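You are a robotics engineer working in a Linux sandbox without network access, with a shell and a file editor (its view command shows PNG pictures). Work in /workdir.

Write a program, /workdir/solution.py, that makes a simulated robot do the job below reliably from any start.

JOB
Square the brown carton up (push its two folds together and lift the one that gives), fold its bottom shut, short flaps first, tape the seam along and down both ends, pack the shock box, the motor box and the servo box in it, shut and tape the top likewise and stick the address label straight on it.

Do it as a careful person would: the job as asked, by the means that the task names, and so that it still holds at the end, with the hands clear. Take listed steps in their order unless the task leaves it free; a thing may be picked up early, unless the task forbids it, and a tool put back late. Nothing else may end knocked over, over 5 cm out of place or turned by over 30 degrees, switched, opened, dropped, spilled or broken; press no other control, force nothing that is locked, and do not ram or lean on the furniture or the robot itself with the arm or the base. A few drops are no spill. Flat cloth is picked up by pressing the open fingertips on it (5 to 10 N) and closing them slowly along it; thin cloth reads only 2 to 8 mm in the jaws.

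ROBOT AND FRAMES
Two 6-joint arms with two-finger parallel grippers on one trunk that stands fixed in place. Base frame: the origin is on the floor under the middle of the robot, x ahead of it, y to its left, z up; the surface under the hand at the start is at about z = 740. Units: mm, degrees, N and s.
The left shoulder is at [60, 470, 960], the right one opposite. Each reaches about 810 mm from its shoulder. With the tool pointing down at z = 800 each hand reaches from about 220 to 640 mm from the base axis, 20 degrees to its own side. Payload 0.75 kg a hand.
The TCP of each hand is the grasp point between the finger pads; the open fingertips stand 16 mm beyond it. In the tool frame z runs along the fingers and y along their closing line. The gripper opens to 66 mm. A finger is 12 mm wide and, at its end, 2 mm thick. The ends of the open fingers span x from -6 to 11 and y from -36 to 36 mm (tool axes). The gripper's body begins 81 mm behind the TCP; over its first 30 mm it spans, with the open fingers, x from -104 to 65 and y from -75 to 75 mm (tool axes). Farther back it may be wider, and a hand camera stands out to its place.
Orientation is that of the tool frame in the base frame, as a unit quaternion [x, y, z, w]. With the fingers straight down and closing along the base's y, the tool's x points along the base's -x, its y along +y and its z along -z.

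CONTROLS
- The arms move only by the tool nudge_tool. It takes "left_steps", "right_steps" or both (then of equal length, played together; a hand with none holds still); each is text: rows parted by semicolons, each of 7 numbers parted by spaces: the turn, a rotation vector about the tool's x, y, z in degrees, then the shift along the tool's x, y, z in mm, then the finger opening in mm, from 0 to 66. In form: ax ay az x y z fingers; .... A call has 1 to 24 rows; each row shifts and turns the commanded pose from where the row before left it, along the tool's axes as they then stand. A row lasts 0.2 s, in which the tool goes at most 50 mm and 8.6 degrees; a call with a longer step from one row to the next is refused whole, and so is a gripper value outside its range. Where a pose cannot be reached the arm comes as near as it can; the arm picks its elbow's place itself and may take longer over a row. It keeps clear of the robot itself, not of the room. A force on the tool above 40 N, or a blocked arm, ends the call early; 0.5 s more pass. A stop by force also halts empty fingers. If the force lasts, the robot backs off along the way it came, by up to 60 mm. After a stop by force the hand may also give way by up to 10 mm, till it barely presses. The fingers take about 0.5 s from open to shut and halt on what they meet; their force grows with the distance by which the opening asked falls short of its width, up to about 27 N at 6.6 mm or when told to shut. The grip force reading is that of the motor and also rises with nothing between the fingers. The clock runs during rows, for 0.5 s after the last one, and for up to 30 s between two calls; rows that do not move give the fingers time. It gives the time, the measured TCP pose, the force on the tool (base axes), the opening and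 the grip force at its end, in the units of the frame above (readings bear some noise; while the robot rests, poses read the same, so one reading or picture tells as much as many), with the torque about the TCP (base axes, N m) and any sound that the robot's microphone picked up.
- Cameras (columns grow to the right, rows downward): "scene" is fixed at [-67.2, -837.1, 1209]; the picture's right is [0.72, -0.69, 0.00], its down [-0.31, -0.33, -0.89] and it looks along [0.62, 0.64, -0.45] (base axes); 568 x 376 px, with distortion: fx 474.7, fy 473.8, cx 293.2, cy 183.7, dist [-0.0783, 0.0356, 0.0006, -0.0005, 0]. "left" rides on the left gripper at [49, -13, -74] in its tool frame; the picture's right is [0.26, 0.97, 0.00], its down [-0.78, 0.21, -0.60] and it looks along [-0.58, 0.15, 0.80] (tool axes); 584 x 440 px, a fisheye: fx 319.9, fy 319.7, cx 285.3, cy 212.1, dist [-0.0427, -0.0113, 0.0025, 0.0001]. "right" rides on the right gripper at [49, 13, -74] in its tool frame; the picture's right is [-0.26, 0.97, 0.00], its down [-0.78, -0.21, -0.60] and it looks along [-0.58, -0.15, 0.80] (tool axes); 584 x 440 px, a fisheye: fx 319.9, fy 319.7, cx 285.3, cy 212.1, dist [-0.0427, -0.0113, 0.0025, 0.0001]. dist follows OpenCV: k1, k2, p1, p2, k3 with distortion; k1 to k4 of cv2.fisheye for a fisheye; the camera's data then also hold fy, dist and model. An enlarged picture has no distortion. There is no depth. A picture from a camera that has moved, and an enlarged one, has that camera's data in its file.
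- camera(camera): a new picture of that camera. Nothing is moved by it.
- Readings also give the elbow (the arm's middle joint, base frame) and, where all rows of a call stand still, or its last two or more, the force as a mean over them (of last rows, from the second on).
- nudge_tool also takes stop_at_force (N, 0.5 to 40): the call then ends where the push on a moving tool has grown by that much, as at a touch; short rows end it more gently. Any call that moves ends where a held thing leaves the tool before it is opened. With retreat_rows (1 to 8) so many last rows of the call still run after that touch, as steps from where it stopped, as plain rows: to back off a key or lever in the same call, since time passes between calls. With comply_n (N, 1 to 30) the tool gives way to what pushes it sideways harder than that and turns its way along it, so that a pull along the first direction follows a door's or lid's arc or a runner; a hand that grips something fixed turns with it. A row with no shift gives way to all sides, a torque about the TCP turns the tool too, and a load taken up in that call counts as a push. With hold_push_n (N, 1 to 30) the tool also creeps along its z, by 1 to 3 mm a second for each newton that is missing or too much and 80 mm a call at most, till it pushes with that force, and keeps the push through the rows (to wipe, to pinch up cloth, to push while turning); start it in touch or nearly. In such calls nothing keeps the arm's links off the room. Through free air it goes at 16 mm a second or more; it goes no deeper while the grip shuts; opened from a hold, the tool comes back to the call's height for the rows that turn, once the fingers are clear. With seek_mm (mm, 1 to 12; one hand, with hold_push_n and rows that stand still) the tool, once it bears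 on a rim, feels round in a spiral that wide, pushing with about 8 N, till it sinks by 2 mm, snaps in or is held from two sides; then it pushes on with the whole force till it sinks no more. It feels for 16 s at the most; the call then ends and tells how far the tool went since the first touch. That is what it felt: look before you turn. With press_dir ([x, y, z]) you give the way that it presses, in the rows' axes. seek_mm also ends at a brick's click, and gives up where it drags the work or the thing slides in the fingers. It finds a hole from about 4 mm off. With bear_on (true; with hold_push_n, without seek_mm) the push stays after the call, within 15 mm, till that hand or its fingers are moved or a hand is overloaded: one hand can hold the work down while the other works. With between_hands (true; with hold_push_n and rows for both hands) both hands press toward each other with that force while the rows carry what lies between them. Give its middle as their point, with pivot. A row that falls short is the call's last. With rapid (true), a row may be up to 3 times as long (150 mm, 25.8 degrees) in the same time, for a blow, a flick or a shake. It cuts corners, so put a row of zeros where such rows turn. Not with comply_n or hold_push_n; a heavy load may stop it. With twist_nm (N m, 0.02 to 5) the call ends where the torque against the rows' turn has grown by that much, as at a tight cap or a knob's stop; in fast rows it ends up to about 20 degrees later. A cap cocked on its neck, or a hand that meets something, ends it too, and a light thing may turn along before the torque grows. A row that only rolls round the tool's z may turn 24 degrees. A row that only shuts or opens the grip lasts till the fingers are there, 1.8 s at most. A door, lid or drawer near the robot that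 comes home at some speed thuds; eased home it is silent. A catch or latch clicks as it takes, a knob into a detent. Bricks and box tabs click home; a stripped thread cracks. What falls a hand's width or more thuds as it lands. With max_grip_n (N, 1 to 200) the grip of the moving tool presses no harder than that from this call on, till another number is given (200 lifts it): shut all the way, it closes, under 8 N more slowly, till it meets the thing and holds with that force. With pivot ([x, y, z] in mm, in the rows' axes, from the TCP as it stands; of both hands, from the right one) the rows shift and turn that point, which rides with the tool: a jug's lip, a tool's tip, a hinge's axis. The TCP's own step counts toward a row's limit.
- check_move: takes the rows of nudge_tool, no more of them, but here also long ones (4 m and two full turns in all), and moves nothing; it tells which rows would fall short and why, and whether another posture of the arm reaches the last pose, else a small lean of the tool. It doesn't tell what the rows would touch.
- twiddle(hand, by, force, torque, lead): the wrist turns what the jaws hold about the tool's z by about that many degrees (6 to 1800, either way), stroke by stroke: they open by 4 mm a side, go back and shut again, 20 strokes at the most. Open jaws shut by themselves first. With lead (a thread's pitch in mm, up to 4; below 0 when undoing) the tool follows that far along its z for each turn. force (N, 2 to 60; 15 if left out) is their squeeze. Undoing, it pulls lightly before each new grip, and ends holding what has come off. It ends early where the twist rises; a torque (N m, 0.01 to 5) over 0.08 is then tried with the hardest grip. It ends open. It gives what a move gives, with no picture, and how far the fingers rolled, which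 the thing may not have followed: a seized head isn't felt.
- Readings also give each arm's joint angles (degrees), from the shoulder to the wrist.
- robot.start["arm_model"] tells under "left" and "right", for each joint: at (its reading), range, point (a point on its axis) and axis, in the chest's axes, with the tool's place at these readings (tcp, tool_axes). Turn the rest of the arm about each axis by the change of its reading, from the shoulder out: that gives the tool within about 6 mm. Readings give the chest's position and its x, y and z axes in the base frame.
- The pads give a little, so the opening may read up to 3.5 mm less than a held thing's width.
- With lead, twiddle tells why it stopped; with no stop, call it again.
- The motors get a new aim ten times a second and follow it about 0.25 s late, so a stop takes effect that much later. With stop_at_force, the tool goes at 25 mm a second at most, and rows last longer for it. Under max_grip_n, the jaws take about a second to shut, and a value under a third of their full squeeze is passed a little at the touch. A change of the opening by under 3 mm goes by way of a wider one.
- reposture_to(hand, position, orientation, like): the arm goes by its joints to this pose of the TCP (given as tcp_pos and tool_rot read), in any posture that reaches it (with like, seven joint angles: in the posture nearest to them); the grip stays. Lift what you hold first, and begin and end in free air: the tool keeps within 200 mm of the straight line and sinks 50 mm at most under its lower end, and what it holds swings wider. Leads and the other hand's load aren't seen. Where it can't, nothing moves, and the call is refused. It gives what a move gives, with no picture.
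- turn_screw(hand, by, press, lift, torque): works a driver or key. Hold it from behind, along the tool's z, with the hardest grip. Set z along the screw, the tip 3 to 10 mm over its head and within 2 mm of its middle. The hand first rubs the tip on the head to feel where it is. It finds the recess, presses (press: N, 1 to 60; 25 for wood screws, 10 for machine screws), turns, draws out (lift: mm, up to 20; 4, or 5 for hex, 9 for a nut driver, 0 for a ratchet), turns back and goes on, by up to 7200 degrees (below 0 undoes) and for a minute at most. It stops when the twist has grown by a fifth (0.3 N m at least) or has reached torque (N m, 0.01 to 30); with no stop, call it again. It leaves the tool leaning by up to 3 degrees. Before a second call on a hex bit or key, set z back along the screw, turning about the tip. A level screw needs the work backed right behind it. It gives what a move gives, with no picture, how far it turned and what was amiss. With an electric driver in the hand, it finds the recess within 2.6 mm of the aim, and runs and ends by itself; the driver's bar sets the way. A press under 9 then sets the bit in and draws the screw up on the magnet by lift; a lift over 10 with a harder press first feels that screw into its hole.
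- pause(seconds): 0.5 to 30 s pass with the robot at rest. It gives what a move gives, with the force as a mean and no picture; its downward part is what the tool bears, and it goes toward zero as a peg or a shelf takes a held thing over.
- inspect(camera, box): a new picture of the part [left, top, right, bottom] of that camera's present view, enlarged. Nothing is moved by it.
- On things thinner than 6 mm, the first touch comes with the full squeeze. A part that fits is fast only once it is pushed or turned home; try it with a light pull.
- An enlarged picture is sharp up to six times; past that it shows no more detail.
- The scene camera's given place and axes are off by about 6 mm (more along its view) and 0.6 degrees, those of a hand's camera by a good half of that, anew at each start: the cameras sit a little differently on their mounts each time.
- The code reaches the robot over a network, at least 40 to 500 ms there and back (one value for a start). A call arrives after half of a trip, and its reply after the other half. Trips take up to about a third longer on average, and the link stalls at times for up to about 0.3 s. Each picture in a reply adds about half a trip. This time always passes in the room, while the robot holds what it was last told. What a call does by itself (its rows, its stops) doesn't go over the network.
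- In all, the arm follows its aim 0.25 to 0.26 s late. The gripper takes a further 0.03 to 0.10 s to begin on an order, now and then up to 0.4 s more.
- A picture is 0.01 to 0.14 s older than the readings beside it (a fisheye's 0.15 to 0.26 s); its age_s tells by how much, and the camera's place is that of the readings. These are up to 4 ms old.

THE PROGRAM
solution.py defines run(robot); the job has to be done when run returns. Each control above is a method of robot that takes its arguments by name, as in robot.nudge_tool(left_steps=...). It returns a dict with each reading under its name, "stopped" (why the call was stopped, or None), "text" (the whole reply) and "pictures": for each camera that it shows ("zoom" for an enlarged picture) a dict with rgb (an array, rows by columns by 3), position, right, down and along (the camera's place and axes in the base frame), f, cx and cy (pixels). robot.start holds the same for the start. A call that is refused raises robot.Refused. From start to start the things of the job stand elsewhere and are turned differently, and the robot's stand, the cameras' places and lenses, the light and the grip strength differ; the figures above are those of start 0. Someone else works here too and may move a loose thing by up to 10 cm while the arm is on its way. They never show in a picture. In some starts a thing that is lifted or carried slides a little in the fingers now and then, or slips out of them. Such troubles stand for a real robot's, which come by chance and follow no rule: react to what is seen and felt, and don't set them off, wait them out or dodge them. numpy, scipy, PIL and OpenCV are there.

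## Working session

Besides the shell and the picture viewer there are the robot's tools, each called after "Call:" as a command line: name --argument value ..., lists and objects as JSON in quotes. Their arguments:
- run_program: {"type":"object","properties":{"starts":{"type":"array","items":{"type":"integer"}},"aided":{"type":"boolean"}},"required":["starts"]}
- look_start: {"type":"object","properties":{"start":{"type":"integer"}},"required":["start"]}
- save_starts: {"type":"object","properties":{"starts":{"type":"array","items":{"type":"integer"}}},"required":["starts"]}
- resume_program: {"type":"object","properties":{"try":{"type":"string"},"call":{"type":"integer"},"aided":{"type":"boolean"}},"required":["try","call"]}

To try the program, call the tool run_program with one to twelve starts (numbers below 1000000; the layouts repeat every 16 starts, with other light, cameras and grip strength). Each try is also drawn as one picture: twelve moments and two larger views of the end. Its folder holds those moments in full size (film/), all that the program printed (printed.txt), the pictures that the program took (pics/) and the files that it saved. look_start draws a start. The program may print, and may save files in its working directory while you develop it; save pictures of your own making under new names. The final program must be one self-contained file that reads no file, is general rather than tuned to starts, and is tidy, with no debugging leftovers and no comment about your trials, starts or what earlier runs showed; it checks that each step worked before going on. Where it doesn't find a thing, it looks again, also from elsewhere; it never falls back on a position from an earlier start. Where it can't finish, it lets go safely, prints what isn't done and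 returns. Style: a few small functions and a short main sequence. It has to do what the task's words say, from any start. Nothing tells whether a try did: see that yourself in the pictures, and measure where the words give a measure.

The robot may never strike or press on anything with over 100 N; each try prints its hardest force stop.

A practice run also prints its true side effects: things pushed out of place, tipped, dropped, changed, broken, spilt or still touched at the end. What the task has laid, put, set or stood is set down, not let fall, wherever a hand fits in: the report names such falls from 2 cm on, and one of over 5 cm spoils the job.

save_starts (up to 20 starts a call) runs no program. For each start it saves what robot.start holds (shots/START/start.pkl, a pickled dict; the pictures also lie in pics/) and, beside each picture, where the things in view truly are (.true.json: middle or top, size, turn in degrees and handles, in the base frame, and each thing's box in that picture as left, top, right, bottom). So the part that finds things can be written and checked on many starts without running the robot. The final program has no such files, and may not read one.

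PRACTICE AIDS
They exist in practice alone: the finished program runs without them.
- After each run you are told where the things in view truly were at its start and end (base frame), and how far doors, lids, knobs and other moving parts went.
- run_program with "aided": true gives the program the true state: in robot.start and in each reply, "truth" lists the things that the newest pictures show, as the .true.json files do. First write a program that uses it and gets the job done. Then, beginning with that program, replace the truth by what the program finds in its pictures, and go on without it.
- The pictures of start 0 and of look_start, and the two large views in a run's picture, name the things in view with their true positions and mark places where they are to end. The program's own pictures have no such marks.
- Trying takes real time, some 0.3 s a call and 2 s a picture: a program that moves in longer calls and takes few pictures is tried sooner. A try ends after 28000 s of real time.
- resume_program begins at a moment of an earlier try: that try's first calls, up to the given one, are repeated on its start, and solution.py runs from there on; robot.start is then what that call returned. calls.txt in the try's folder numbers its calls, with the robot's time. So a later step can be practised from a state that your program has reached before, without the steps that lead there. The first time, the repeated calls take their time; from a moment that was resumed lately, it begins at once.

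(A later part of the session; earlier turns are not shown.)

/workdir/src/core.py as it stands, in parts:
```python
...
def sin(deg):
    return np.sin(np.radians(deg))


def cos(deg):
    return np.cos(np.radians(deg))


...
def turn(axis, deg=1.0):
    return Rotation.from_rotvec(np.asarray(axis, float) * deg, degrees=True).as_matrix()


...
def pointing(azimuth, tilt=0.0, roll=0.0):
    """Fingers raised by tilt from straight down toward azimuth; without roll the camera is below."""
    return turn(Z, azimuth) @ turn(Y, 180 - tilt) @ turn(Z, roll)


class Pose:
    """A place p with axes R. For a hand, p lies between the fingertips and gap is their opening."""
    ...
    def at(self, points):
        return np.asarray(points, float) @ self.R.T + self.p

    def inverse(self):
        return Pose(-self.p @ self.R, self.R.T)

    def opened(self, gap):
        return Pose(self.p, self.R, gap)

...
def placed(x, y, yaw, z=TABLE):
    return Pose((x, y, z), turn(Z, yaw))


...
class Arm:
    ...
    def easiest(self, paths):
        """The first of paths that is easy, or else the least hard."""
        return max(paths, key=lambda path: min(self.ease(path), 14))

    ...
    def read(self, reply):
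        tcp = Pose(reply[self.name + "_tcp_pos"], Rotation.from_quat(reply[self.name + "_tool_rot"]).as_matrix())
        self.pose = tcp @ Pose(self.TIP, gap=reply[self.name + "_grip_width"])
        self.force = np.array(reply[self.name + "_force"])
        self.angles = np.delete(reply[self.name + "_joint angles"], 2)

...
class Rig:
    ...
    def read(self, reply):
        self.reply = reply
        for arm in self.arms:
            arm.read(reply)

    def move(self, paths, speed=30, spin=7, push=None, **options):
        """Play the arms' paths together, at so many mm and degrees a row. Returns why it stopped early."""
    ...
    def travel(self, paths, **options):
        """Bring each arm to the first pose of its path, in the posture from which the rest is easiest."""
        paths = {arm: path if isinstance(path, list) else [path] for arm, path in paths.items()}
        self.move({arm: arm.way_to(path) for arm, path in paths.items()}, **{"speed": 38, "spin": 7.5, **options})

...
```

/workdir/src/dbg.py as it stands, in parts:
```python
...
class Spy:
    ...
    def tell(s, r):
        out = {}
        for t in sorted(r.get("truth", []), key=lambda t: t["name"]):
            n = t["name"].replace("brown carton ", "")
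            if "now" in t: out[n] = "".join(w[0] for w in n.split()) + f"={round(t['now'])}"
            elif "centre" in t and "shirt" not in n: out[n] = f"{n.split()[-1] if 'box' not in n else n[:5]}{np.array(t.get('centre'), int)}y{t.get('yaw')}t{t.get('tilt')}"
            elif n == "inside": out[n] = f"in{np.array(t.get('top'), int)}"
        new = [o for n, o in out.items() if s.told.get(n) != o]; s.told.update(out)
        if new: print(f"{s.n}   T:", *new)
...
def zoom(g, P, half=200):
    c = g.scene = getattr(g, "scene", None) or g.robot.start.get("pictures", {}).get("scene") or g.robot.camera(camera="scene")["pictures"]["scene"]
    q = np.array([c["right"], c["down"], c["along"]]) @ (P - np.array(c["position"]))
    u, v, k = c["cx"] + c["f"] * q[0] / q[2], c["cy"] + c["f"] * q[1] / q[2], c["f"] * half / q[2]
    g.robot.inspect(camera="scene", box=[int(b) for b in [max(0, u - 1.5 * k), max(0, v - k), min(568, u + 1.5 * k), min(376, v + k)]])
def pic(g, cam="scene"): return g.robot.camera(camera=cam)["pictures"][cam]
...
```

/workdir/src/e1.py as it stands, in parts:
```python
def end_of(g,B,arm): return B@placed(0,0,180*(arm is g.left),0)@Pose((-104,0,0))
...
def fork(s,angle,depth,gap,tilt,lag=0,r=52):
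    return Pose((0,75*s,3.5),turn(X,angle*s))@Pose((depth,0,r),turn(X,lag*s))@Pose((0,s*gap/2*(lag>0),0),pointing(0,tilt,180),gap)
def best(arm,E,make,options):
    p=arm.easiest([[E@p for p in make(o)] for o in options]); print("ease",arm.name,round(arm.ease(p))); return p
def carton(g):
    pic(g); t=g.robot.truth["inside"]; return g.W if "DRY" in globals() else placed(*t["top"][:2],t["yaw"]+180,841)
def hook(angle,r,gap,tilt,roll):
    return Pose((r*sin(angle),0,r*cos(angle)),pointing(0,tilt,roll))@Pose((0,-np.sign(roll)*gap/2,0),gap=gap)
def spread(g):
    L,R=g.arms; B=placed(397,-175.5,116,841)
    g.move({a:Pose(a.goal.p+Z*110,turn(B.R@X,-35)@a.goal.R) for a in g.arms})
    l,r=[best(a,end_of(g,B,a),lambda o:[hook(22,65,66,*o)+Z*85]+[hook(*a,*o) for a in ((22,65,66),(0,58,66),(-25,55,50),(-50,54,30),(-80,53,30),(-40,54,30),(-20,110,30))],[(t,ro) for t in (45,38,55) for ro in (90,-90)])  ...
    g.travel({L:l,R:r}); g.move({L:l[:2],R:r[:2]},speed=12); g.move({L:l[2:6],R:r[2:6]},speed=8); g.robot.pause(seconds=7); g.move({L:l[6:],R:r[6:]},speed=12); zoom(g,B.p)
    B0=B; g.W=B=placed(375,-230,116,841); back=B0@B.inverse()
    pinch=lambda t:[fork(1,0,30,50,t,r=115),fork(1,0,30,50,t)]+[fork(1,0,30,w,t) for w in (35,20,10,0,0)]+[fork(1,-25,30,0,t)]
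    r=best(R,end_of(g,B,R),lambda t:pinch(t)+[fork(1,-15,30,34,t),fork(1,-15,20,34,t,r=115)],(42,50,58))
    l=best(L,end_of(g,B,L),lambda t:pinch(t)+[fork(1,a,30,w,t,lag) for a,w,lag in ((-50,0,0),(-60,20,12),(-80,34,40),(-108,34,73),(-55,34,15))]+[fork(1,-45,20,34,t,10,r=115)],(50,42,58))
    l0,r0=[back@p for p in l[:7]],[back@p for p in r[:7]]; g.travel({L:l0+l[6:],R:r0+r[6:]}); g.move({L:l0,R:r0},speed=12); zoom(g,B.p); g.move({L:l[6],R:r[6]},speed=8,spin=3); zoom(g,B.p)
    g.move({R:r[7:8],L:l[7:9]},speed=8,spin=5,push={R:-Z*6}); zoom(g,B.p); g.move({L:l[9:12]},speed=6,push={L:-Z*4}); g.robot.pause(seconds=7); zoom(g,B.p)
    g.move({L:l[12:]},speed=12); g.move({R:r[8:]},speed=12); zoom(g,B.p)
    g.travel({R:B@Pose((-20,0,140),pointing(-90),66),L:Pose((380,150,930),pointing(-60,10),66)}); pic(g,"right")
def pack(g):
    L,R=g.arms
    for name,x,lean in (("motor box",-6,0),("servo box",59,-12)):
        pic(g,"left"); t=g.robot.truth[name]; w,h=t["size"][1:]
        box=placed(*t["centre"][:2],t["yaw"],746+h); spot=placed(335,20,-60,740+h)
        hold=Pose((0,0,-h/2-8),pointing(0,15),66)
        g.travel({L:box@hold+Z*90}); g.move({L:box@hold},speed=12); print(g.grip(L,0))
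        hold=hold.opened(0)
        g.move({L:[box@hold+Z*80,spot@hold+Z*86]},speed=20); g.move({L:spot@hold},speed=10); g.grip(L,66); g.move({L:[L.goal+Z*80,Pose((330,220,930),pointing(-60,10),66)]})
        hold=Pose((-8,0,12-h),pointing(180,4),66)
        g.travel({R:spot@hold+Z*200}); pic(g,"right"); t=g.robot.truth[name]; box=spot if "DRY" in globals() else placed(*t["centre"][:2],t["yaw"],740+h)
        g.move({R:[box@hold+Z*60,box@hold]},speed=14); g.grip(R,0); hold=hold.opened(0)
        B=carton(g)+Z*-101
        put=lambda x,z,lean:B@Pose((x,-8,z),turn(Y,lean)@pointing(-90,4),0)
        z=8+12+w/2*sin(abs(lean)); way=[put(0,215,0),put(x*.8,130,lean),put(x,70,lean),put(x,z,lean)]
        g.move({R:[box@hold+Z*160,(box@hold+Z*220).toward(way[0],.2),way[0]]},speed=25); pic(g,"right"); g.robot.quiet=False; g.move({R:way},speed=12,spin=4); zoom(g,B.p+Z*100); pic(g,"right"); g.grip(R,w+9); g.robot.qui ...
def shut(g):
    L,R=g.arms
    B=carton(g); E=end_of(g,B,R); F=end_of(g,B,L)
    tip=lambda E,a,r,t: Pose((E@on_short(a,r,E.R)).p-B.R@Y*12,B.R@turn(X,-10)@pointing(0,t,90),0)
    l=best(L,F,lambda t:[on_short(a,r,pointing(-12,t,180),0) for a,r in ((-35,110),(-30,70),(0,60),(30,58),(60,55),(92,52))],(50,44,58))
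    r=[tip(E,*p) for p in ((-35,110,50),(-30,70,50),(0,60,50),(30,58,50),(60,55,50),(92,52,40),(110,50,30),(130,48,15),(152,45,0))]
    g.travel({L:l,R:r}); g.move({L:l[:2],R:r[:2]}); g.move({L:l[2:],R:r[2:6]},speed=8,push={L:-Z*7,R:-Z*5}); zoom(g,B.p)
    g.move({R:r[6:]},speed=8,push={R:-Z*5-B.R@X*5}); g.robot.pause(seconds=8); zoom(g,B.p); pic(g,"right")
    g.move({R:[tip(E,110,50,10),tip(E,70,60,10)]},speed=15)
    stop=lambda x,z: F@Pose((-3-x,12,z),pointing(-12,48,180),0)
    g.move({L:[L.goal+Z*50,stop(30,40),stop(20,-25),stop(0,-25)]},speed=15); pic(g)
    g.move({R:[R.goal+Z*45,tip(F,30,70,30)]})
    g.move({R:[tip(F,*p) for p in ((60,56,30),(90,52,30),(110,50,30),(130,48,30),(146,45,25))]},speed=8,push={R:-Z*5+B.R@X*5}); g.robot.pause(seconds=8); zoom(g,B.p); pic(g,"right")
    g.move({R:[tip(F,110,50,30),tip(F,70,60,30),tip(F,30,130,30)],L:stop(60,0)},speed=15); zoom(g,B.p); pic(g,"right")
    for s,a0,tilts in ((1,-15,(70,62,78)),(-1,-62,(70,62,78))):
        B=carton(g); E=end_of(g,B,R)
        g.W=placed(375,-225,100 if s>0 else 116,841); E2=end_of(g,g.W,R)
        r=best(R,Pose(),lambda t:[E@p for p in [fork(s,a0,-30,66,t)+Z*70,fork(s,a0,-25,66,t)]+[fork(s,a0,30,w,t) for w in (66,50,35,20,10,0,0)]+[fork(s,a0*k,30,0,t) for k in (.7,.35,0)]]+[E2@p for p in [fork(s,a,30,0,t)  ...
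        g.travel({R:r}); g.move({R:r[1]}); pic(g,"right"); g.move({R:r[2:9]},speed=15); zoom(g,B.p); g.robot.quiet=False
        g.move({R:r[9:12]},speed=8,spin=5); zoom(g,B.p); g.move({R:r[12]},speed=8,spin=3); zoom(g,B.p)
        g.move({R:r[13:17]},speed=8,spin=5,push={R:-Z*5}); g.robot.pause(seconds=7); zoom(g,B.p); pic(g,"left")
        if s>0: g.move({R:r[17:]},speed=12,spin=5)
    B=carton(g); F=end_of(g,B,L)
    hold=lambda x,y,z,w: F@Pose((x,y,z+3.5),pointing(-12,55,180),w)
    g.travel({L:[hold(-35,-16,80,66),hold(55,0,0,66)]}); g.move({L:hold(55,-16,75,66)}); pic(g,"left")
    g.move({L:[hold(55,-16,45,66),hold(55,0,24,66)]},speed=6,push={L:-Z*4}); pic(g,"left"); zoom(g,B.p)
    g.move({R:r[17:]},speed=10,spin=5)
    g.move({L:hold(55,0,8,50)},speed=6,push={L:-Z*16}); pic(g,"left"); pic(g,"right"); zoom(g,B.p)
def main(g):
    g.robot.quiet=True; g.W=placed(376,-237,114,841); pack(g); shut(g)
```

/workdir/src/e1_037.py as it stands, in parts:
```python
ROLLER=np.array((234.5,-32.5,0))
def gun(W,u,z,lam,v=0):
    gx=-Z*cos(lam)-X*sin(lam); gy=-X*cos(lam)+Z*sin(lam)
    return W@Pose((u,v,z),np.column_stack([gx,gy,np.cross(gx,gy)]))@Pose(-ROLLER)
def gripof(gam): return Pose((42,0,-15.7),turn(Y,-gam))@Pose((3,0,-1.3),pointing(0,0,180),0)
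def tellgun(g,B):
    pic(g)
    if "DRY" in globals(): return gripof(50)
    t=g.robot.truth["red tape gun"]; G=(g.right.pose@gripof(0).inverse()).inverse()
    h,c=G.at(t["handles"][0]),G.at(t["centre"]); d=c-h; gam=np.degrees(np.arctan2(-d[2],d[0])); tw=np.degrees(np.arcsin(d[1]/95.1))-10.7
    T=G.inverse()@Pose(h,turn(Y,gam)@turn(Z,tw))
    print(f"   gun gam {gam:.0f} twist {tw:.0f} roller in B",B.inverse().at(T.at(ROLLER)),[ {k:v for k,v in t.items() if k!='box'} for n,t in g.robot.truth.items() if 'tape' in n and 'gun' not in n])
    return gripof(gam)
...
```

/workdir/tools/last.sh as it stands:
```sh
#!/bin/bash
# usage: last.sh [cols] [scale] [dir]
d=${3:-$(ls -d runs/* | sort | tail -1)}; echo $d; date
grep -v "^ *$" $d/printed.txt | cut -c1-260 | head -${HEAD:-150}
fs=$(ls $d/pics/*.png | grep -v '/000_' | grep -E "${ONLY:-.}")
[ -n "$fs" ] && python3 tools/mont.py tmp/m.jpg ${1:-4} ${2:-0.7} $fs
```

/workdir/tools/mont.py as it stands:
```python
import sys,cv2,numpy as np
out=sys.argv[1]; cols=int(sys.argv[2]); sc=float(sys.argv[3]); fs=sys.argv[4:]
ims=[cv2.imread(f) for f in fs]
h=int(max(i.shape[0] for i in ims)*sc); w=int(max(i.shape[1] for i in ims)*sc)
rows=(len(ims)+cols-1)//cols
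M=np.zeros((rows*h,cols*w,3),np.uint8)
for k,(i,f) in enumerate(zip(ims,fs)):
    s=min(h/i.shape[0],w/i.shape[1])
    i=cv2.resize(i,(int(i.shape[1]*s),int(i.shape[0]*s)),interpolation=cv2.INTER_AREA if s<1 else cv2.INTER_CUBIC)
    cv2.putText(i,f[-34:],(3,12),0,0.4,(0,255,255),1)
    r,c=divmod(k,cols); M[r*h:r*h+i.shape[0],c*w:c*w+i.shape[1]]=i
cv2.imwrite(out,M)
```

```bash
cd /workdir && ONLY="zoom" tools/last.sh 6 0.5 | cut -c1-170
```

```text
runs/045_start6
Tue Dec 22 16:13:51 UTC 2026
280   T: label[585 154 815]y-96.0t0 carton[ 446 -206  792]y-66.0t90 btf=-9 bw=93 fbf=90 ftf=-64 in[ 376 -237  748] lbf=90 ltf=-42 lw=87 rtf=-44 rw=87 motor[344 120 767]y-
41.8
289   T: bbf=90 feeder[611 151 777]y-96.0t0 motor[336  20 764]y-60.0t5
294   T: motor[ 377 -237  964]y-156.0t4
295 pack r [387 -236 761] e[1.7 3.5 0.8] r[0 0 0] F[-1 1 6] g41.7
296   T: carton[ 447 -206  792]y-66.0t90 rbf=90 motor[ 380 -238  774]y-155.0t5 shock[ 401 -282  759]y-155.0t0
297   T: motor[ 380 -238  773]y-155.0t5
299 pack r [388 -235 760] e[1.8 4. 0. ] r[0 0 0] F[-2 -1 0] g50.6
301   T: motor[ 381 -238  765]y-155.0t0 shock[ 405 -290  759]y-154.0t0
45.8
311   T: servo[337  20 759]y-60.0t6
316   T: servo[ 379 -238  962]y-156.0t5
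317 pack r [361 -178 763] e[1.4 2.1 -1.3] r[0 0 0] F[1 2 3] g45.0
318   T: servo[ 354 -181  772]y-157.0t12
320 pack r [361 -177 763] e[1.3 2.9 -1.5] r[0 0 0] F[-1 0 1] g55.3
322   T: carton[ 445 -204  792]y-66.0t90 in[ 375 -235  748] motor[ 384 -245  765]y-154.0t0 servo[ 353 -179  763]y-156.0t0 shock[ 404 -289  759]y-155.0t0
ease left 13
326 shut l [359 -198 908] e[5.5 -10.1 65.3] r[-6 -2 1] F[3 -6 1] g0.0 stopped in row 17 (right hand): the arm was blocked (hand on something outside); the commanded pose 
327   T: carton[ 453 -222  792]y-67.0t90 in[ 382 -253  748] ltf=22 rtf=-45 motor[ 391 -263  764]y-154.0t0 gun[ 441 -473  769]y-11.0t0 servo[ 360 -197  763]y-156.0t0 shock
330   T: carton[ 444 -198  792]y-68.0t90 in[ 373 -227  748] ltf=4 rtf=-40 motor[ 382 -238  765]y-155.0t0 servo[ 352 -171  763]y-157.0t0 shock[ 401 -283  759]y-156.0t0
334   T: carton[ 449 -210  792]y-68.0t90 in[ 377 -239  748] rtf=-43 motor[ 386 -249  764]y-156.0t0 servo[ 357 -182  763]y-158.0t0 shock[ 405 -294  759]y-157.0t0
338   T: carton[ 449 -211  792]y-68.0t90 ltf=-6 motor[ 386 -250  764]y-156.0t0 servo[ 358 -183  763]y-158.0t0 shock[ 405 -295  759]y-157.0t0
341   T: ltf=-4
ease right 24
348   T: carton[ 452 -205  793]y-67.0t90 btf=-14 in[ 381 -236  749] motor[ 394 -242  765]y-152.0t0 servo[ 360 -179  763]y-155.0t0 shock[ 416 -287  760]y-153.0t1
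349 shut r [341 -337 901] e[5.4 -1.7 4.7] r[0 -3 1] F[-6 0 1] g2.6
350   T: carton[ 452 -206  792]y-67.0t89 btf=-3 motor[ 394 -242  765]y-153.0t1 servo[ 360 -179  764]y-155.0t1 shock[ 415 -287  760]y-153.0t1
351 shut r [320 -314 901] e[5.6 -3.  4.2] r[0 -2 1] F[4 -1 -3] g2.6
352   T: carton[ 455 -205  792]y-78.0t89 btf=-2 motor[ 390 -230  765]y-164.0t1 servo[ 370 -161  764]y-167.0t1 shock[ 403 -278  760]y-165.0t1
353 shut r [370 -299 860] e[6.3 3. 4.3] r[1 -5 1] F[-5 3 5] g2.6
355   T: carton[ 437 -190  792]y-73.0t90 btf=73 rtf=-124 motor[ 377 -221  765]y-159.0t0 servo[ 349 -154  763]y-161.0t0 shock[ 393 -268  759]y-160.0t0
357 shut r [373 -363 880] e[6.8 -0.3 6. ] r[0 -2 0] F[-5 1 2] g19.8
358   T: carton[ 433 -187  792]y-71.0t90 btf=42 rtf=-78 motor[ 374 -221  765]y-158.0t0 servo[ 344 -156  763]y-159.0t0 shock[ 394 -269  759]y-159.0t0
ease right -11
359 shut r [548 -316 944] e[3.7 -4.1 5.3] r[1 -2 -2] F[0 0 1] g66.0 right hand out of reach, approached as far as the arm can: row 12 (row 12: joint 2, 5 at its end (1 is
FAILED a hand cannot reach its place
```

View /workdir/tmp/m.jpg

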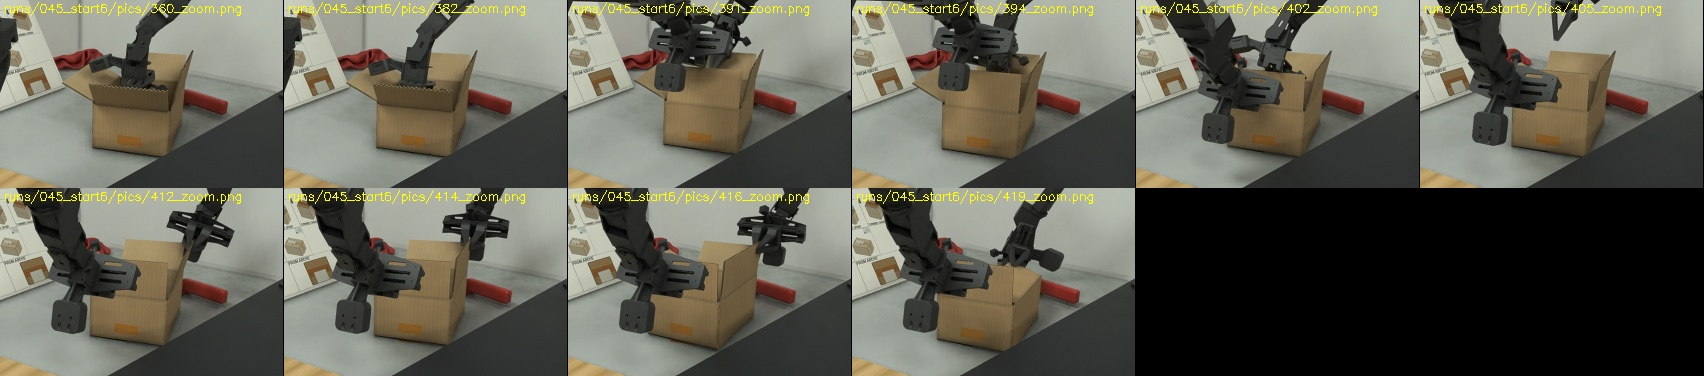

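```bash
cd /workdir && python3 - <<'EOF'
s=open('src/e1.py').read()
s=s.replace('((-35,110),(-30,70),(0,60)','((-45,150),(-68,100),(-68,62),(-30,60),(0,60)').replace('((-35,110,50),(-30,70,50),(0,60,50)','((-45,150,55),(-68,100,55),(-68,62,55),(-30,60,55),(0,60,50)')
s=s.replace('g.move({L:l[2:],R:r[2:6]},speed=8,push','g.move({L:l[2:4],R:r[2:4]},speed=10); zoom(g,B.p); g.move({L:l[4:],R:r[4:8]},speed=8,push').replace('g.move({R:r[6:]},speed=8,push={R:-Z*5-B','g.move({R:r[8:]},speed=8,push={R:-Z*5-B')
s=s.replace(' pack(g); shut(g)',' shut(g)')
open('src/e1.py','w').write(s)
d=open('src/dbg.py').read()
d=d.replace('''elif "centre" in t and "shirt" not in n:''','''elif "centre" in t and "shirt" not in n and not ("box" in n and getattr(s, "nobox", 0) is True):''')
open('src/dbg.py','w').write(d)
EOF
sed -i 's/g.robot.quiet=True; g.W/g.robot.quiet=g.robot.nobox=True; g.W/' src/e1.py; python3 tools/mk.py e1.py runs/045_start6:322
```

```text
call 340 right/rail/hand=-1 right/finger/hand=6 r[ 37  21 115  41  36 -24]
call 357 right/rail/red tape gun=9 r[ -3  45 103  59 102 105]
ease left 12
ease right 23
ease right 11
```

```bash
cd /workdir && sed -i 's/stop(20,-25),stop(0,-25)/stop(20,-35),stop(0,-35)/; s/tip(F,30,70,30)\]/tip(F,30,70,40)]/; s/((60,56,30),(90,52,30)/((60,56,38),(90,52,34)/; s/tip(F,70,60,30),tip(F,30,130,30)/tip(F,70,60,35),tip(F,45,140,35)/' src/e1.py && python3 tools/mk.py e1.py runs/045_start6:322
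```

```text
call 340 right/finger/hand=4 right/rail/hand=4 r[ 37  21 115  41  36 -24]
call 357 right/rail/red tape gun=9 r[ -3  45 103  59 102 105]
ease left 12
ease right 23
ease right 11
```

Call:
resume_program --try "runs/045_start6" --call 322 --aided true

```text
start 6: the program ran to its end; ended at 718 s after 43 calls; force stops 0; side effects: none; picture: runs/046_start6/film.png
truly, at the start (base frame, mm): brown carton middle [503.0, -113.0, 742.0], turned -97.0 degrees; shock box middle [409.0, 196.0, 758.0], turned -77.0 degrees; brown carton inside top [459.0, -108.0, 818.0], turned -97.0 degrees; motor box middle [344.0, 120.0, 767.0], turned -77.0 degrees; servo box middle [319.0, 233.0, 762.0], turned -77.0 degrees; address label middle [585.0, 154.0, 815.0], turned -96.0 degrees; spares board middle [370.0, 177.0, 743.0], turned -77.0 degrees; brown carton left bottom flap middle [423.0, -73.0, 748.0], turned to 0.0 degrees (shut 90.0, open 0.0); brown carton front bottom flap middle [415.0, -103.0, 742.0], turned to 0.0 degrees (shut 90.0, open 0.0); brown carton back bottom flap middle [398.0, -252.0, 751.0], turned to 0.0 degrees (shut 90.0, open 0.0); brown carton left wall middle [507.0, -83.0, 748.0], turned to 2.0 degrees (shut 90.0, open 0.0); label feeder middle [611.0, 151.0, 777.0], turned -96.0 degrees; brown carton right bottom flap middle [398.0, -282.0, 744.0], turned to -0.0 degrees (shut 90.0, open 0.0); brown carton back wall middle [486.0, -262.0, 751.0], turned to 178.0 degrees (shut 90.0, open 0.0); brown carton left top flap middle [591.0, -93.0, 748.0], turned to 0.0 degrees (shut 90.0, open 0.0); brown carton front top flap middle [592.0, -124.0, 742.0], turned to 0.0 degrees (shut 90.0, open 0.0)
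truly, at the end (base frame, mm): brown carton middle [451.0, -205.0, 792.0], turned -78.0 degrees; address label middle [585.0, 154.0, 815.0], turned -96.0 degrees; brown carton left wall middle [355.0, -120.0, 792.0], turned to 87.4 degrees (shut 90.0, open 0.0); brown carton left top flap middle [364.0, -157.0, 841.0], turned to 87.9 degrees (shut 90.0, open 0.0); brown carton front top flap middle [485.0, -198.0, 860.0], turned to -64.2 degrees (shut 90.0, open 0.0); brown carton left bottom flap middle [364.0, -157.0, 745.0], turned to 89.7 degrees (shut 90.0, open 0.0); brown carton back top flap middle [328.0, -238.0, 871.0], turned to 42.2 degrees (shut 90.0, open 0.0); brown carton right top flap middle [390.0, -292.0, 838.0], turned to 91.7 degrees (shut 90.0, open 0.0); brown carton back wall middle [302.0, -243.0, 792.0], turned to 92.6 degrees (shut 90.0, open 0.0); brown carton right wall middle [399.0, -329.0, 792.0], turned to 87.4 degrees (shut 90.0, open 0.0); brown carton back bottom flap middle [340.0, -235.0, 742.0], turned to 90.0 degrees (shut 90.0, open 0.0); brown carton front bottom flap middle [414.0, -213.0, 742.0], turned to 90.0 degrees (shut 90.0, open 0.0); red tape gun middle [441.0, -473.0, 769.0], turned -11.0 degrees; spares board middle [370.0, 177.0, 743.0], turned -77.0 degrees; carton leaflet middle [819.0, -148.0, 873.0], turned -83.0 degrees; label feeder middle [611.0, 151.0, 777.0], turned -96.0 degrees
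truly, parts that move: brown carton left bottom flap turns from 90 (shut) to 0 (open) degrees: 0 at the start, 0 to 89.8 on the way, 89.7 at the end; brown carton front bottom flap turns from 90 (shut) to 0 (open) degrees: 0 at the start, 0 to 90.1 on the way, 90 at the end; brown carton back bottom flap turns from 90 (shut) to 0 (open) degrees: 0 at the start, 0 to 90 on the way, 90 at the end; brown carton left wall turns from 90 (shut) to 0 (open) degrees: 2 at the start, 2 to 87.4 on the way, 87.4 at the end; brown carton right bottom flap turns from 90 (shut) to 0 (open) degrees: -0 at the start, -0 to 89.8 on the way, 89.7 at the end; brown carton back wall turns from 90 (shut) to 0 (open) degrees: 178 at the start, 92.6 to 178 on the way, 92.6 at the end; brown carton left top flap turns from 90 (shut) to 0 (open) degrees: 0 at the start, -42.1 to 141.3 on the way, 87.9 at the end; brown carton front top flap turns from 90 (shut) to 0 (open) degrees: 0 at the start, -64.4 to 0 on the way, -64.2 at the end
```

```bash
cd /workdir && ONLY="zoom" tools/last.sh 6 0.5 | cut -c1-170
```

```text
runs/046_start6
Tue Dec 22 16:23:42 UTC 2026
324   T: label[585 154 815]y-96.0t0 carton[ 445 -205  792]y-66.0t90 bbf=90 btf=-9 bw=93 fbf=90 ftf=-64 in[ 375 -235  748] ltf=-42 lw=87 rtf=-44 rw=87 board[370 177 743]y-
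ease left 12
329   T: carton[ 445 -205  793]y-66.0t90 lbf=90 ltf=-31 rbf=90 rtf=-28 gun[ 441 -473  769]y-11.0t0
332   T: carton[ 446 -205  792]y-66.0t90 in[ 375 -236  748] ltf=104 rtf=94
335   T: ltf=105 rtf=152
339   T: ltf=63 rtf=93
343   T: in[ 375 -235  748] ltf=141
346   T: carton[ 442 -198  792]y-66.0t90 in[ 372 -229  748] ltf=85 rtf=92
ease right 24
353   T: carton[ 442 -196  793]y-65.0t90 btf=-12
354 shut r [337 -327 894] e[3. -0.4 -2.4] r[0 -1 0] F[-5 0 2] g2.1
355   T: carton[ 444 -195  792]y-65.0t90 btf=0
356 shut r [316 -310 894] e[1.7 1.2 -2.9] r[-1 -1 1] F[3 0 -4] g2.4
357   T: carton[ 448 -202  792]y-77.0t90
358 shut r [365 -298 857] e[0.6 3.9 1.7] r[1 -3 1] F[-10 -2 19] g2.4
360   T: carton[ 451 -204  794]y-78.0t90 btf=74 ltf=88
362 shut r [369 -362 872] e[3.1 1. -2.4] r[0 0 0] F[-4 1 2] g20.3
363   T: carton[ 451 -205  792]y-78.0t90 btf=42
ease right -7
364 shut r [538 -299 935] e[1.3 2.8 -4. ] r[0 0 0] F[-10  1  2] g66.0
365 shut r [538 -300 931] e[3.1 -2.3 62.1] r[0 -1 0] F[1 0 1] g66.0 right hand out of reach, approached as far as the arm can: row 1 (row 1: joint 2 at its end (1 is at t
FAILED a hand cannot reach its place
```

View /workdir/tmp/m.jpg

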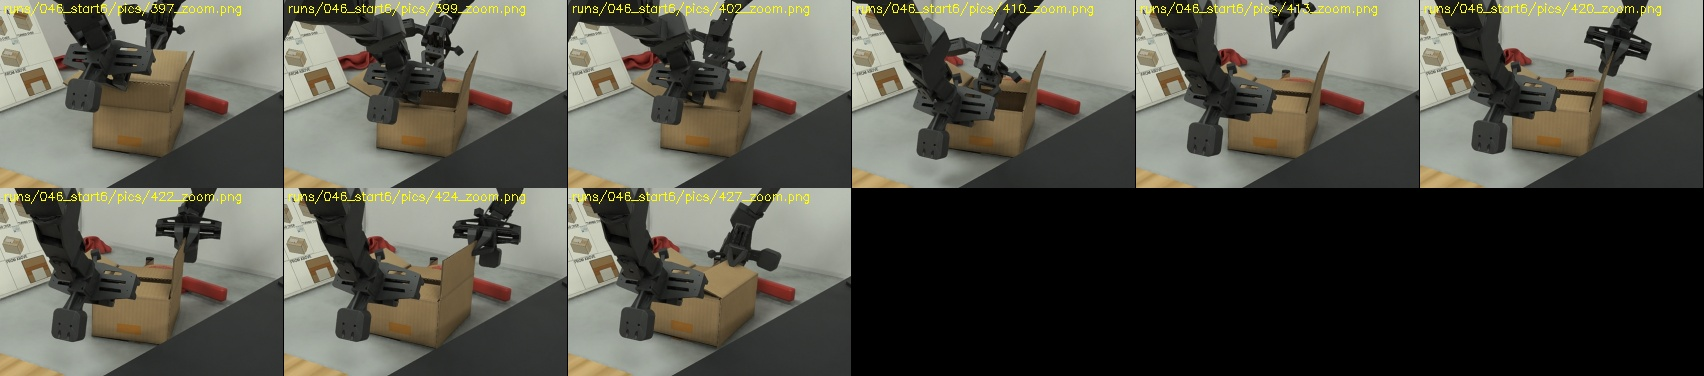

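```bash
cd /workdir && cp src/e1.py src/e1_046.py; for r in 035 036; do echo "#### $r"; sed -n '/^def main/,/^STATE/p' runs/${r}_start6/solution.py | grep -v ^STATE | cut -c1-220; done; grep -h "gun gam\|heard" runs/03[678]_start6/printed.txt | cut -c1-130; ls runs/038_start6/pics | grep png | tail -22 | tr '\n' ' '
```

```text
#### 035
def main(g):
    L,R=g.arms
    t=g.robot.truth["inside"]; B=placed(*t["top"][:2],t["yaw"]+180,918)
    t=g.robot.truth["red tape gun"]; G=placed(*t["handles"][0][:2],t["yaw"],769)
    grip=Pose((45,0,-17),pointing(0,0,180),0)
    P=(G@grip@Pose(R=turn(Z,6))).opened(55)
    g.move({R:R.goal+(-20,-70,30)})
    g.travel({R:[P+Z*110,P]}); pic(g,"right")
    g.move({R:[P+Z*50,P]},speed=15); pic(g,"right"); g.grip(R,0); pic(g,"right"); tellgun(g,grip)
    P=P.opened(0); g.move({R:[P+Z*20,P+Z*80]},speed=10); g.robot.pause(seconds=1); pic(g,"right"); tellgun(g,grip)
    S=gun(B,-160,-40,-25)@grip
    g.move({R:P+(0,0,230)},speed=20); g.travel({R:[S]+[gun(B,*p)@grip for p in [(-105,12,-10),(0,12,0),(105,12,20),(117,0,45)]]},speed=25,spin=6); pic(g,"right"); tellgun(g,grip); pic(g); pic(g,"left")

#### 036
def main(g):
    L,R=g.arms
    t=g.robot.truth["inside"]; B=placed(*t["top"][:2],t["yaw"]+180,919)
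    grip=tellgun(g,B); R.point=grip.inverse().at(ROLLER)
    P=lambda *a:[gun(B,*p)@grip for p in a]
    g.travel({R:P((-165,-45,-25),(-105,12,-10),(0,12,0),(105,12,20))},speed=25,spin=6,push={R:Z*4})
    grip=tellgun(g,B); g.move({R:P((-150,-45,-25))},push={R:Z*4}); tellgun(g,B); pic(g,"left")
    g.move({R:P((-135,-45,-25),(-117,-45,-25))},speed=5,push={R:Z*4}); g.move({R:P((-117,-45,-25))*3},push={R:B.R@(4,0,4)}); tellgun(g,B)
    g.move({R:P((-117,-5,-22))},speed=5,push={R:B.R@(4,0,5)}); tellgun(g,B); pic(g,"left")
    g.move({R:P((-114,8,-17))},speed=4,push={R:B.R@(4,0,3)})
    g.move({R:P((-104,12,-12),(-85,12,-10))},speed=4,push={R:B.R@(2,0,-3)}); tellgun(g,B); pic(g,"left")
    g.move({R:P((0,12,-10))},speed=6,push={R:B.R@(2,0,-3)}); tellgun(g,B); pic(g,"left"); zoom(g,B.p)

   gun gam 43 twist -2 roller in B [-324.5  -54.9  -57.6] []
   gun gam 42 twist -1 roller in B [-156.5    1.3  -38.4] []
   gun gam 43 twist -1 roller in B [-140.7   -1.7  -38. ] []
124 main r [455 -457 1030] e[-0.7 -2.2 -1.5] r[0 0 0] F[5 -8 -2] g22.2 heard: rip
   gun gam 42 twist 2 roller in B [-123.2    1.5  -47.9] []
126 main r [452 -445 1075] e[-1.8 1.7 -2.2] r[1 1 0] F[3 -4 -8] g22.4 heard: rip
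   gun gam 44 twist 5 roller in B [-124.8   -0.9  -12.2] []
   gun gam 45 twist 5 roller in B [-123.2    1.9   -6.7] []
   gun gam 35 twist 15 roller in B [-91.1  29.2  -8.5] []
   gun gam 42 twist -1 roller in B [-141.3    0.7  -38.4] []
125 main r [448 -417 1053] e[1.6 -4.4 0.6] r[-1 0 0] F[6 -3 -2] g21.9 heard: rip
   gun gam 42 twist 1 roller in B [-123.    -2.9  -45. ] []
127 main r [448 -415 1095] e[1.7 -3.2 2.5] r[0 0 -1] F[2 -3 -8] g22.2 heard: rip
   gun gam 43 twist 3 roller in B [-122.3   -5.1   -3.1] []
   gun gam 43 twist 0 roller in B [-90.4  -7.4  35.9] []
   gun gam 43 twist 0 roller in B [-72.8  -3.3  32.3] []
133 main r [439 -392 1092] e[-4.9 7.8 -5.5] r[1 2 0] F[5 -2 1] g21.6 heard: rip
   gun gam 43 twist -1 roller in B [-58.1   3.7  12.6] []
136 main r [419 -311 1092] e[-6.9 5.6 -5.7] r[1 2 0] F[0 -1 1] g21.6 heard: rip, rip, rip
   gun gam 43 twist -0 roller in B [22.5  8.3 11.7] []
   gun gam 43 twist -0 roller in B [22.5  8.3 11.7] []
146 main r [398 -187 1117] e[-0.1 -3.7 -2.9] r[0 1 -1] F[-2 -4 -1] g22.0 heard: rip, rip, rip
147 main r [388 -141 1119] e[-0.5 -2.3 -4.5] r[0 1 0] F[-1 -6 -2] g22.0 heard: rip
   gun gam 43 twist -2 roller in B [97.6  1.5 12.3] []
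   gun gam 43 twist -2 roller in B [135.8   1.6 -11.9] []
154 main r [357 -16 1045] e[-5.5 2.7 13.6] r[-2 -1 2] F[-2 1 8] g21.7 heard: snap, rip, snap
   gun gam 42 twist -2 roller in B [118.4   3.5 -31.1] []
   gun gam 41 twist -3 roller in B [123.6   5.5 -53.5] []
   gun gam 41 twist -3 roller in B [129.4   6.  -46.5] []
   gun gam 41 twist -2 roller in B [136.4   4.2 -40.6] []
   gun gam 40 twist -3 roller in B [143.8   0.3 -43.7] []
   gun gam 40 twist -3 roller in B [170.7   7.4 -51.5] []
184_zoom.png 187_scene.png 194_scene.png 197_scene.png 198_scene.png 199_zoom.png 201_scene.png 202_zoom.png 204_scene.png 205_zoom.png 207_scene.png 208_zoom.png 210_scene.png 211_zoom.png 213_scene.png 215_scene.png 216_zoom.png 
```

```bash
cd /workdir && python3 - <<'EOF'
s=open('src/e1.py').read()
head=s[:s.index('def carton')]
g=open('src/e1_037.py').read(); g=g[:g.index('def main')].replace(''',[ {k:v for k,v in t.items() if k!='box'} for n,t in g.robot.truth.items() if 'tape' in n and 'gun' not in n]''','')
open('src/e1.py','w').write(head+g+'''def carton(g):
    pic(g); t=g.robot.truth["brown carton"]; return g.W if "DRY" in globals() else placed(*t["centre"][:2],t["yaw"]+180,841)@Pose((-3,73,0))
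def main(g):
    L,R=g.arms; g.robot.quiet=g.robot.nobox=True; g.W=placed(380,-222,102,841)
    B=carton(g); E=end_of(g,B,R); s,a0=-1,-62
    g.W=placed(375,-215,116,841); E2=end_of(g,g.W,R); F=end_of(g,g.W,L)
    hold=lambda x,y,z,w: F@Pose((x,y,z+3.5),pointing(0,48,0),w)
    g.move({L:L.goal+(-20,60,120)})
    r=best(R,Pose(),lambda t:[E@p for p in [fork(s,a0,-30,66,t)+Z*70,fork(s,a0,-25,66,t)]+[fork(s,a0,30,w,t) for w in (66,50,35,20,10,0,0)]+[fork(s,a0*k,30,0,t) for k in (.7,.35,0)]]+[E2@p for p in [fork(s,a,30,0,t) for a in (0,20,40,60,76)]+[fork(s,60,30,0,t),fork(s,58,30,16,t),fork(s,58,-30,16,t)]],(70,62,78))
    g.travel({R:r,L:[hold(-55,-16,100,66),hold(55,0,0,66)]}); g.move({R:r[1]}); pic(g,"right"); g.move({R:r[2:9]},speed=15); zoom(g,B.p)
    g.move({R:r[9:12]},speed=8,spin=5); zoom(g,B.p); g.move({R:r[12]},speed=8,spin=3)
    g.move({R:r[13:17]},speed=8,spin=5,push={R:-Z*3}); g.robot.pause(seconds=5); zoom(g,B.p); pic(g,"left")
    B=carton(g); F=end_of(g,B,L)
    g.move({L:hold(55,-16,75,66)}); pic(g,"left")
    g.move({L:[hold(55,-16,45,66),hold(55,0,24,66)]},speed=6,push={L:-Z*4}); pic(g,"left"); zoom(g,B.p)
    g.move({R:r[17:]},speed=10,spin=5); g.robot.quiet=False
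    g.move({L:hold(55,0,8,60)},speed=6,push={L:-Z*16}); pic(g,"left"); pic(g,"right"); zoom(g,B.p); g.robot.quiet=True
    B=carton(g)+Z*7
    t=g.robot.truth["red tape gun"]; G=placed(*t["handles"][0][:2],t["yaw"],769)
    P=R.easiest([[(G@gripof(0)@Pose(R=turn(Z,k))).opened(55)+Z*z for z in (150,50,0)] for k in (0,6,-6)])
    g.move({R:R.goal+(-20,-70,60)})
    g.travel({R:P}); pic(g,"right"); g.move({R:P},speed=15); g.grip(R,0); P=R.goal
    g.move({R:P+Z*80},speed=10); g.move({R:P+Z*230},speed=20)
    grip=gripof(45); P=lambda *a:[gun(B,*p)@grip for p in a]; R.point=grip.inverse().at(ROLLER)
    g.travel({R:P((-160,45,-12),(-150,-45,-12),(0,12,0),(117,-50,52))},speed=25,spin=6,push={R:Z*4})
    grip=tellgun(g,B); g.move({R:P((-150,40,-12))},push={R:Z*4}); tellgun(g,B); pic(g,"left"); pic(g,"right"); zoom(g,B.p)
    g.move({R:P((-150,-50,-12))},speed=12,push={R:Z*4})
    g.move({R:P((-135,-50,-12),(-112,-50,-12))},speed=5,push={R:Z*4}); g.move({R:P((-112,-50,-12))*2},push={R:B.R@(2,0,4)}); tellgun(g,B)
    g.move({R:P((-112,-5,-12),(-110,24,-14))},speed=5,push={R:B.R@(2,0,8)}); tellgun(g,B); pic(g,"left")
    g.move({R:P((-100,22,-18))},speed=4,push={R:B.R@(1,0,6)})
    g.move({R:P((-95,12,-20),(-75,12,-20))},speed=4,push={R:B.R@(1,0,-4)}); tellgun(g,B); pic(g,"left")
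    g.move({R:P((5,12,-15))},speed=6,push={R:B.R@(1,0,-4)}); tellgun(g,B); pic(g,"left"); zoom(g,B.p)
    H=F@Pose((32,58,9),pointing(-22,50,0))@Pose((0,33,0),gap=66)
    g.move({L:[L.goal+Z*22,H+Z*22]},speed=10); g.move({L:H},speed=8,push={L:-Z*12})
    g.move({R:P((60,12,5),(95,12,25))},speed=6,spin=4,push={R:B.R@(0,0,-3)}); tellgun(g,B); pic(g,"left")
    g.move({R:P((110,16,38),(126,10,48),(128,-10,54))},speed=4,spin=4,push={R:B.R@(0,0,3)}); tellgun(g,B); zoom(g,B.p); pic(g,"left")
    g.move({R:P((116,-15,55),(116,-62,55))},speed=4,push={R:B.R@(-2,0,3)}); tellgun(g,B); zoom(g,B.p); pic(g,"left")
    for lam in (42,32,22):
        u=105+max(11,12.5*-sin(lam)+24.5*cos(lam))
        g.move({R:P((u,-62,lam))},speed=6,spin=3,push={R:B.R@(-3,0,3)}); tellgun(g,B)
    g.move({R:P((u+35,-55,22))},speed=6,push={R:Z*4}); tellgun(g,B); zoom(g,B.at((105,0,-30)),100)
    g.move({R:P((170,40,12),(0,50,0),(-160,60,-10))},speed=20,push={R:Z*4})
    G=placed(340,-477,-4,769)@gripof(0)@Pose(R=turn(Z,6),gap=0)
    g.travel({R:[G+Z*230,G]},speed=25,spin=6,push={R:Z*4})
    g.move({R:[G+Z*170]},speed=20,push={R:Z*4}); g.move({R:[G+Z*10,G]},speed=10); g.grip(R,55); g.move({R:G.opened(55)+Z*200}); pic(g,"right"); R.point=np.zeros(3)
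    g.move({L:[L.goal+Z*35,L.goal+(-40,120,120)]},speed=15); zoom(g,B.p,120)
    g.travel({R:B@Pose((0,70,150),pointing(-90),66)}); pic(g,"right")
''')
EOF
python3 tools/mk.py e1.py runs/046_start6:363
```

```text
call 396 right/finger/red tape gun=2 r[  -2   21  126    0   33 -165]
call 397 right/finger/red tape gun=-11 r[  -2   21  126    0   33 -165]
call 398 right/finger/red tape gun=-10 r[  -2    7  123    0   48 -165]
call 452 right/finger/red tape gun=-11 r[  -2   20  127    0   32 -172]
ease right 8
```

Call:
resume_program --try "runs/046_start6" --call 363 --aided true

```text
start 6: the program ran to its end; ended at 826 s after 62 calls; force stops 0; side effects: parcel front top is still touched; tape gun is still touched; picture: runs/047_start6/film.png
truly, at the start (base frame, mm): brown carton middle [503.0, -113.0, 742.0], turned -97.0 degrees; shock box middle [409.0, 196.0, 758.0], turned -77.0 degrees; brown carton inside top [459.0, -108.0, 818.0], turned -97.0 degrees; motor box middle [344.0, 120.0, 767.0], turned -77.0 degrees; servo box middle [319.0, 233.0, 762.0], turned -77.0 degrees; address label middle [585.0, 154.0, 815.0], turned -96.0 degrees; spares board middle [370.0, 177.0, 743.0], turned -77.0 degrees; brown carton left bottom flap middle [423.0, -73.0, 748.0], turned to 0.0 degrees (shut 90.0, open 0.0); brown carton front bottom flap middle [415.0, -103.0, 742.0], turned to 0.0 degrees (shut 90.0, open 0.0); brown carton back bottom flap middle [398.0, -252.0, 751.0], turned to 0.0 degrees (shut 90.0, open 0.0); brown carton left wall middle [507.0, -83.0, 748.0], turned to 2.0 degrees (shut 90.0, open 0.0); label feeder middle [611.0, 151.0, 777.0], turned -96.0 degrees; brown carton right bottom flap middle [398.0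, -282.0, 744.0], turned to -0.0 degrees (shut 90.0, open 0.0); brown carton back wall middle [486.0, -262.0, 751.0], turned to 178.0 degrees (shut 90.0, open 0.0); brown carton left top flap middle [591.0, -93.0, 748.0], turned to 0.0 degrees (shut 90.0, open 0.0); brown carton front top flap middle [592.0, -124.0, 742.0], turned to 0.0 degrees (shut 90.0, open 0.0)
truly, at the end (base frame, mm): brown carton middle [445.0, -184.0, 792.0], turned -63.0 degrees; address label middle [585.0, 154.0, 815.0], turned -96.0 degrees; red tape gun middle [414.0, -282.0, 980.0], turned 117.0 degrees; brown carton front top flap middle [411.0, -201.0, 843.0], turned to 90.3 degrees (shut 90.0, open 0.0); brown carton left top flap middle [349.0, -159.0, 839.0], turned to 90.0 degrees (shut 90.0, open 0.0); brown carton left wall middle [330.0, -126.0, 792.0], turned to 87.4 degrees (shut 90.0, open 0.0); brown carton left bottom flap middle [349.0, -159.0, 745.0], turned to 89.7 degrees (shut 90.0, open 0.0); brown carton front bottom flap middle [411.0, -201.0, 742.0], turned to 90.0 degrees (shut 90.0, open 0.0); brown carton back top flap middle [345.0, -242.0, 843.0], turned to 90.3 degrees (shut 90.0, open 0.0); brown carton back bottom flap middle [345.0, -242.0, 742.0], turned to 90.0 degrees (shut 90.0, open 0.0); brown carton back wall middle [311.0, -259.0, 792.0], turned to 92.6 degrees (shut 90.0, open 0.0); brown carton right wall middle [427.0, -317.0, 792.0], turned to 87.4 degrees (shut 90.0, open 0.0); spares board middle [370.0, 177.0, 743.0], turned -77.0 degrees; label feeder middle [611.0, 151.0, 777.0], turned -96.0 degrees; carton leaflet middle [819.0, -148.0, 873.0], turned -83.0 degrees
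truly, parts that move: brown carton left bottom flap turns from 90 (shut) to 0 (open) degrees: 0 at the start, 0 to 89.7 on the way, 89.7 at the end; brown carton front bottom flap turns from 90 (shut) to 0 (open) degrees: 0 at the start, 0 to 90 on the way, 90 at the end; brown carton back bottom flap turns from 90 (shut) to 0 (open) degrees: 0 at the start, 0 to 90 on the way, 90 at the end; brown carton left wall turns from 90 (shut) to 0 (open) degrees: 2 at the start, 2 to 87.5 on the way, 87.4 at the end; brown carton right bottom flap turns from 90 (shut) to 0 (open) degrees: -0 at the start, -0 to 89.7 on the way, 89.7 at the end; brown carton back wall turns from 90 (shut) to 0 (open) degrees: 178 at the start, 92.5 to 178 on the way, 92.6 at the end; brown carton left top flap turns from 90 (shut) to 0 (open) degrees: 0 at the start, -41.9 to 141.3 on the way, 90 at the end; brown carton front top flap turns from 90 (shut) to 0 (open) degrees: 0 at the start, -65 to 90.3 on the way, 90.3 at the end
```

```bash
cd /workdir && cp src/e1.py src/e1_047.py; ONLY="zoom|left" tools/last.sh 5 0.55 | cut -c1-150
```

```text
runs/047_start6
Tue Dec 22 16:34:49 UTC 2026
365   T: label[585 154 815]y-96.0t0 carton[ 451 -205  792]y-78.0t90 bbf=90 btf=42 bw=93 in[ 376 -221  748] lbf=90 ltf=88 lw=87 rbf=90 rtf=92 rw=87 gun
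ease right 8
370   T: fbf=90 ftf=-64 leaflet[ 819 -148  873]y-83.0t0 feeder[611 151 777]y-96.0t0 board[370 177 743]y-77.0t0
372   T: ftf=-65
374   T: carton[ 452 -205  792]y-78.0t90 ftf=-4
378   T: carton[ 445 -184  792]y-63.0t90 ftf=72 ltf=89
384   T: btf=65 bw=92 lw=88 rw=88
387 main l [362 -168 850] e[2.5 7.8 -2.7] r[2 -1 0] F[0 0 19] g60.0
388   T: btf=89 ftf=90 ltf=90
391   T: btf=90
402   T: bw=93 lw=87 rw=87 gun[ 469 -443 1039]y-171.0t54
   gun gam 9 twist -0 roller in B [-163.2  106.5   92.2]
404   T: gun[ 488 -414 1023]y111.0t92
   gun gam 10 twist -1 roller in B [-138.9  -10.3   50.3]
411   T: gun[ 477 -389  935]y103.0t93
   gun gam 11 twist 1 roller in B [-120.   -14.9  -42.9]
413   T: gun[ 471 -372 1008]y107.0t94
   gun gam 11 twist -0 roller in B [-84.5 -18.3  41.9]
416 main r [473 -361 1015] e[-0.2  2.7 -12. ] r[0 2 0] F[6 -2 -3] g21.7 heard: rip
417   T: gun[ 459 -365  970]y118.0t90
   gun gam 11 twist -1 roller in B [-65.9  -4.    9. ]
419 main r [429 -278 1021] e[-1.3  1.9 -13.4] r[-1 2 0] F[5 2 -3] g21.7 heard: rip, rip, rip
420   T: gun[ 417 -286  978]y117.0t90
   gun gam 11 twist -1 roller in B [14.2 -1.8  9.2]
425 main r [425 -273 1023] e[56.8 -115.7 -27.6] r[19 12 0] F[0 0 -2] g21.7 right hand out of reach, approached as far as the arm can: row 3 (row 3: jo
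FAILED a hand cannot reach its place
```

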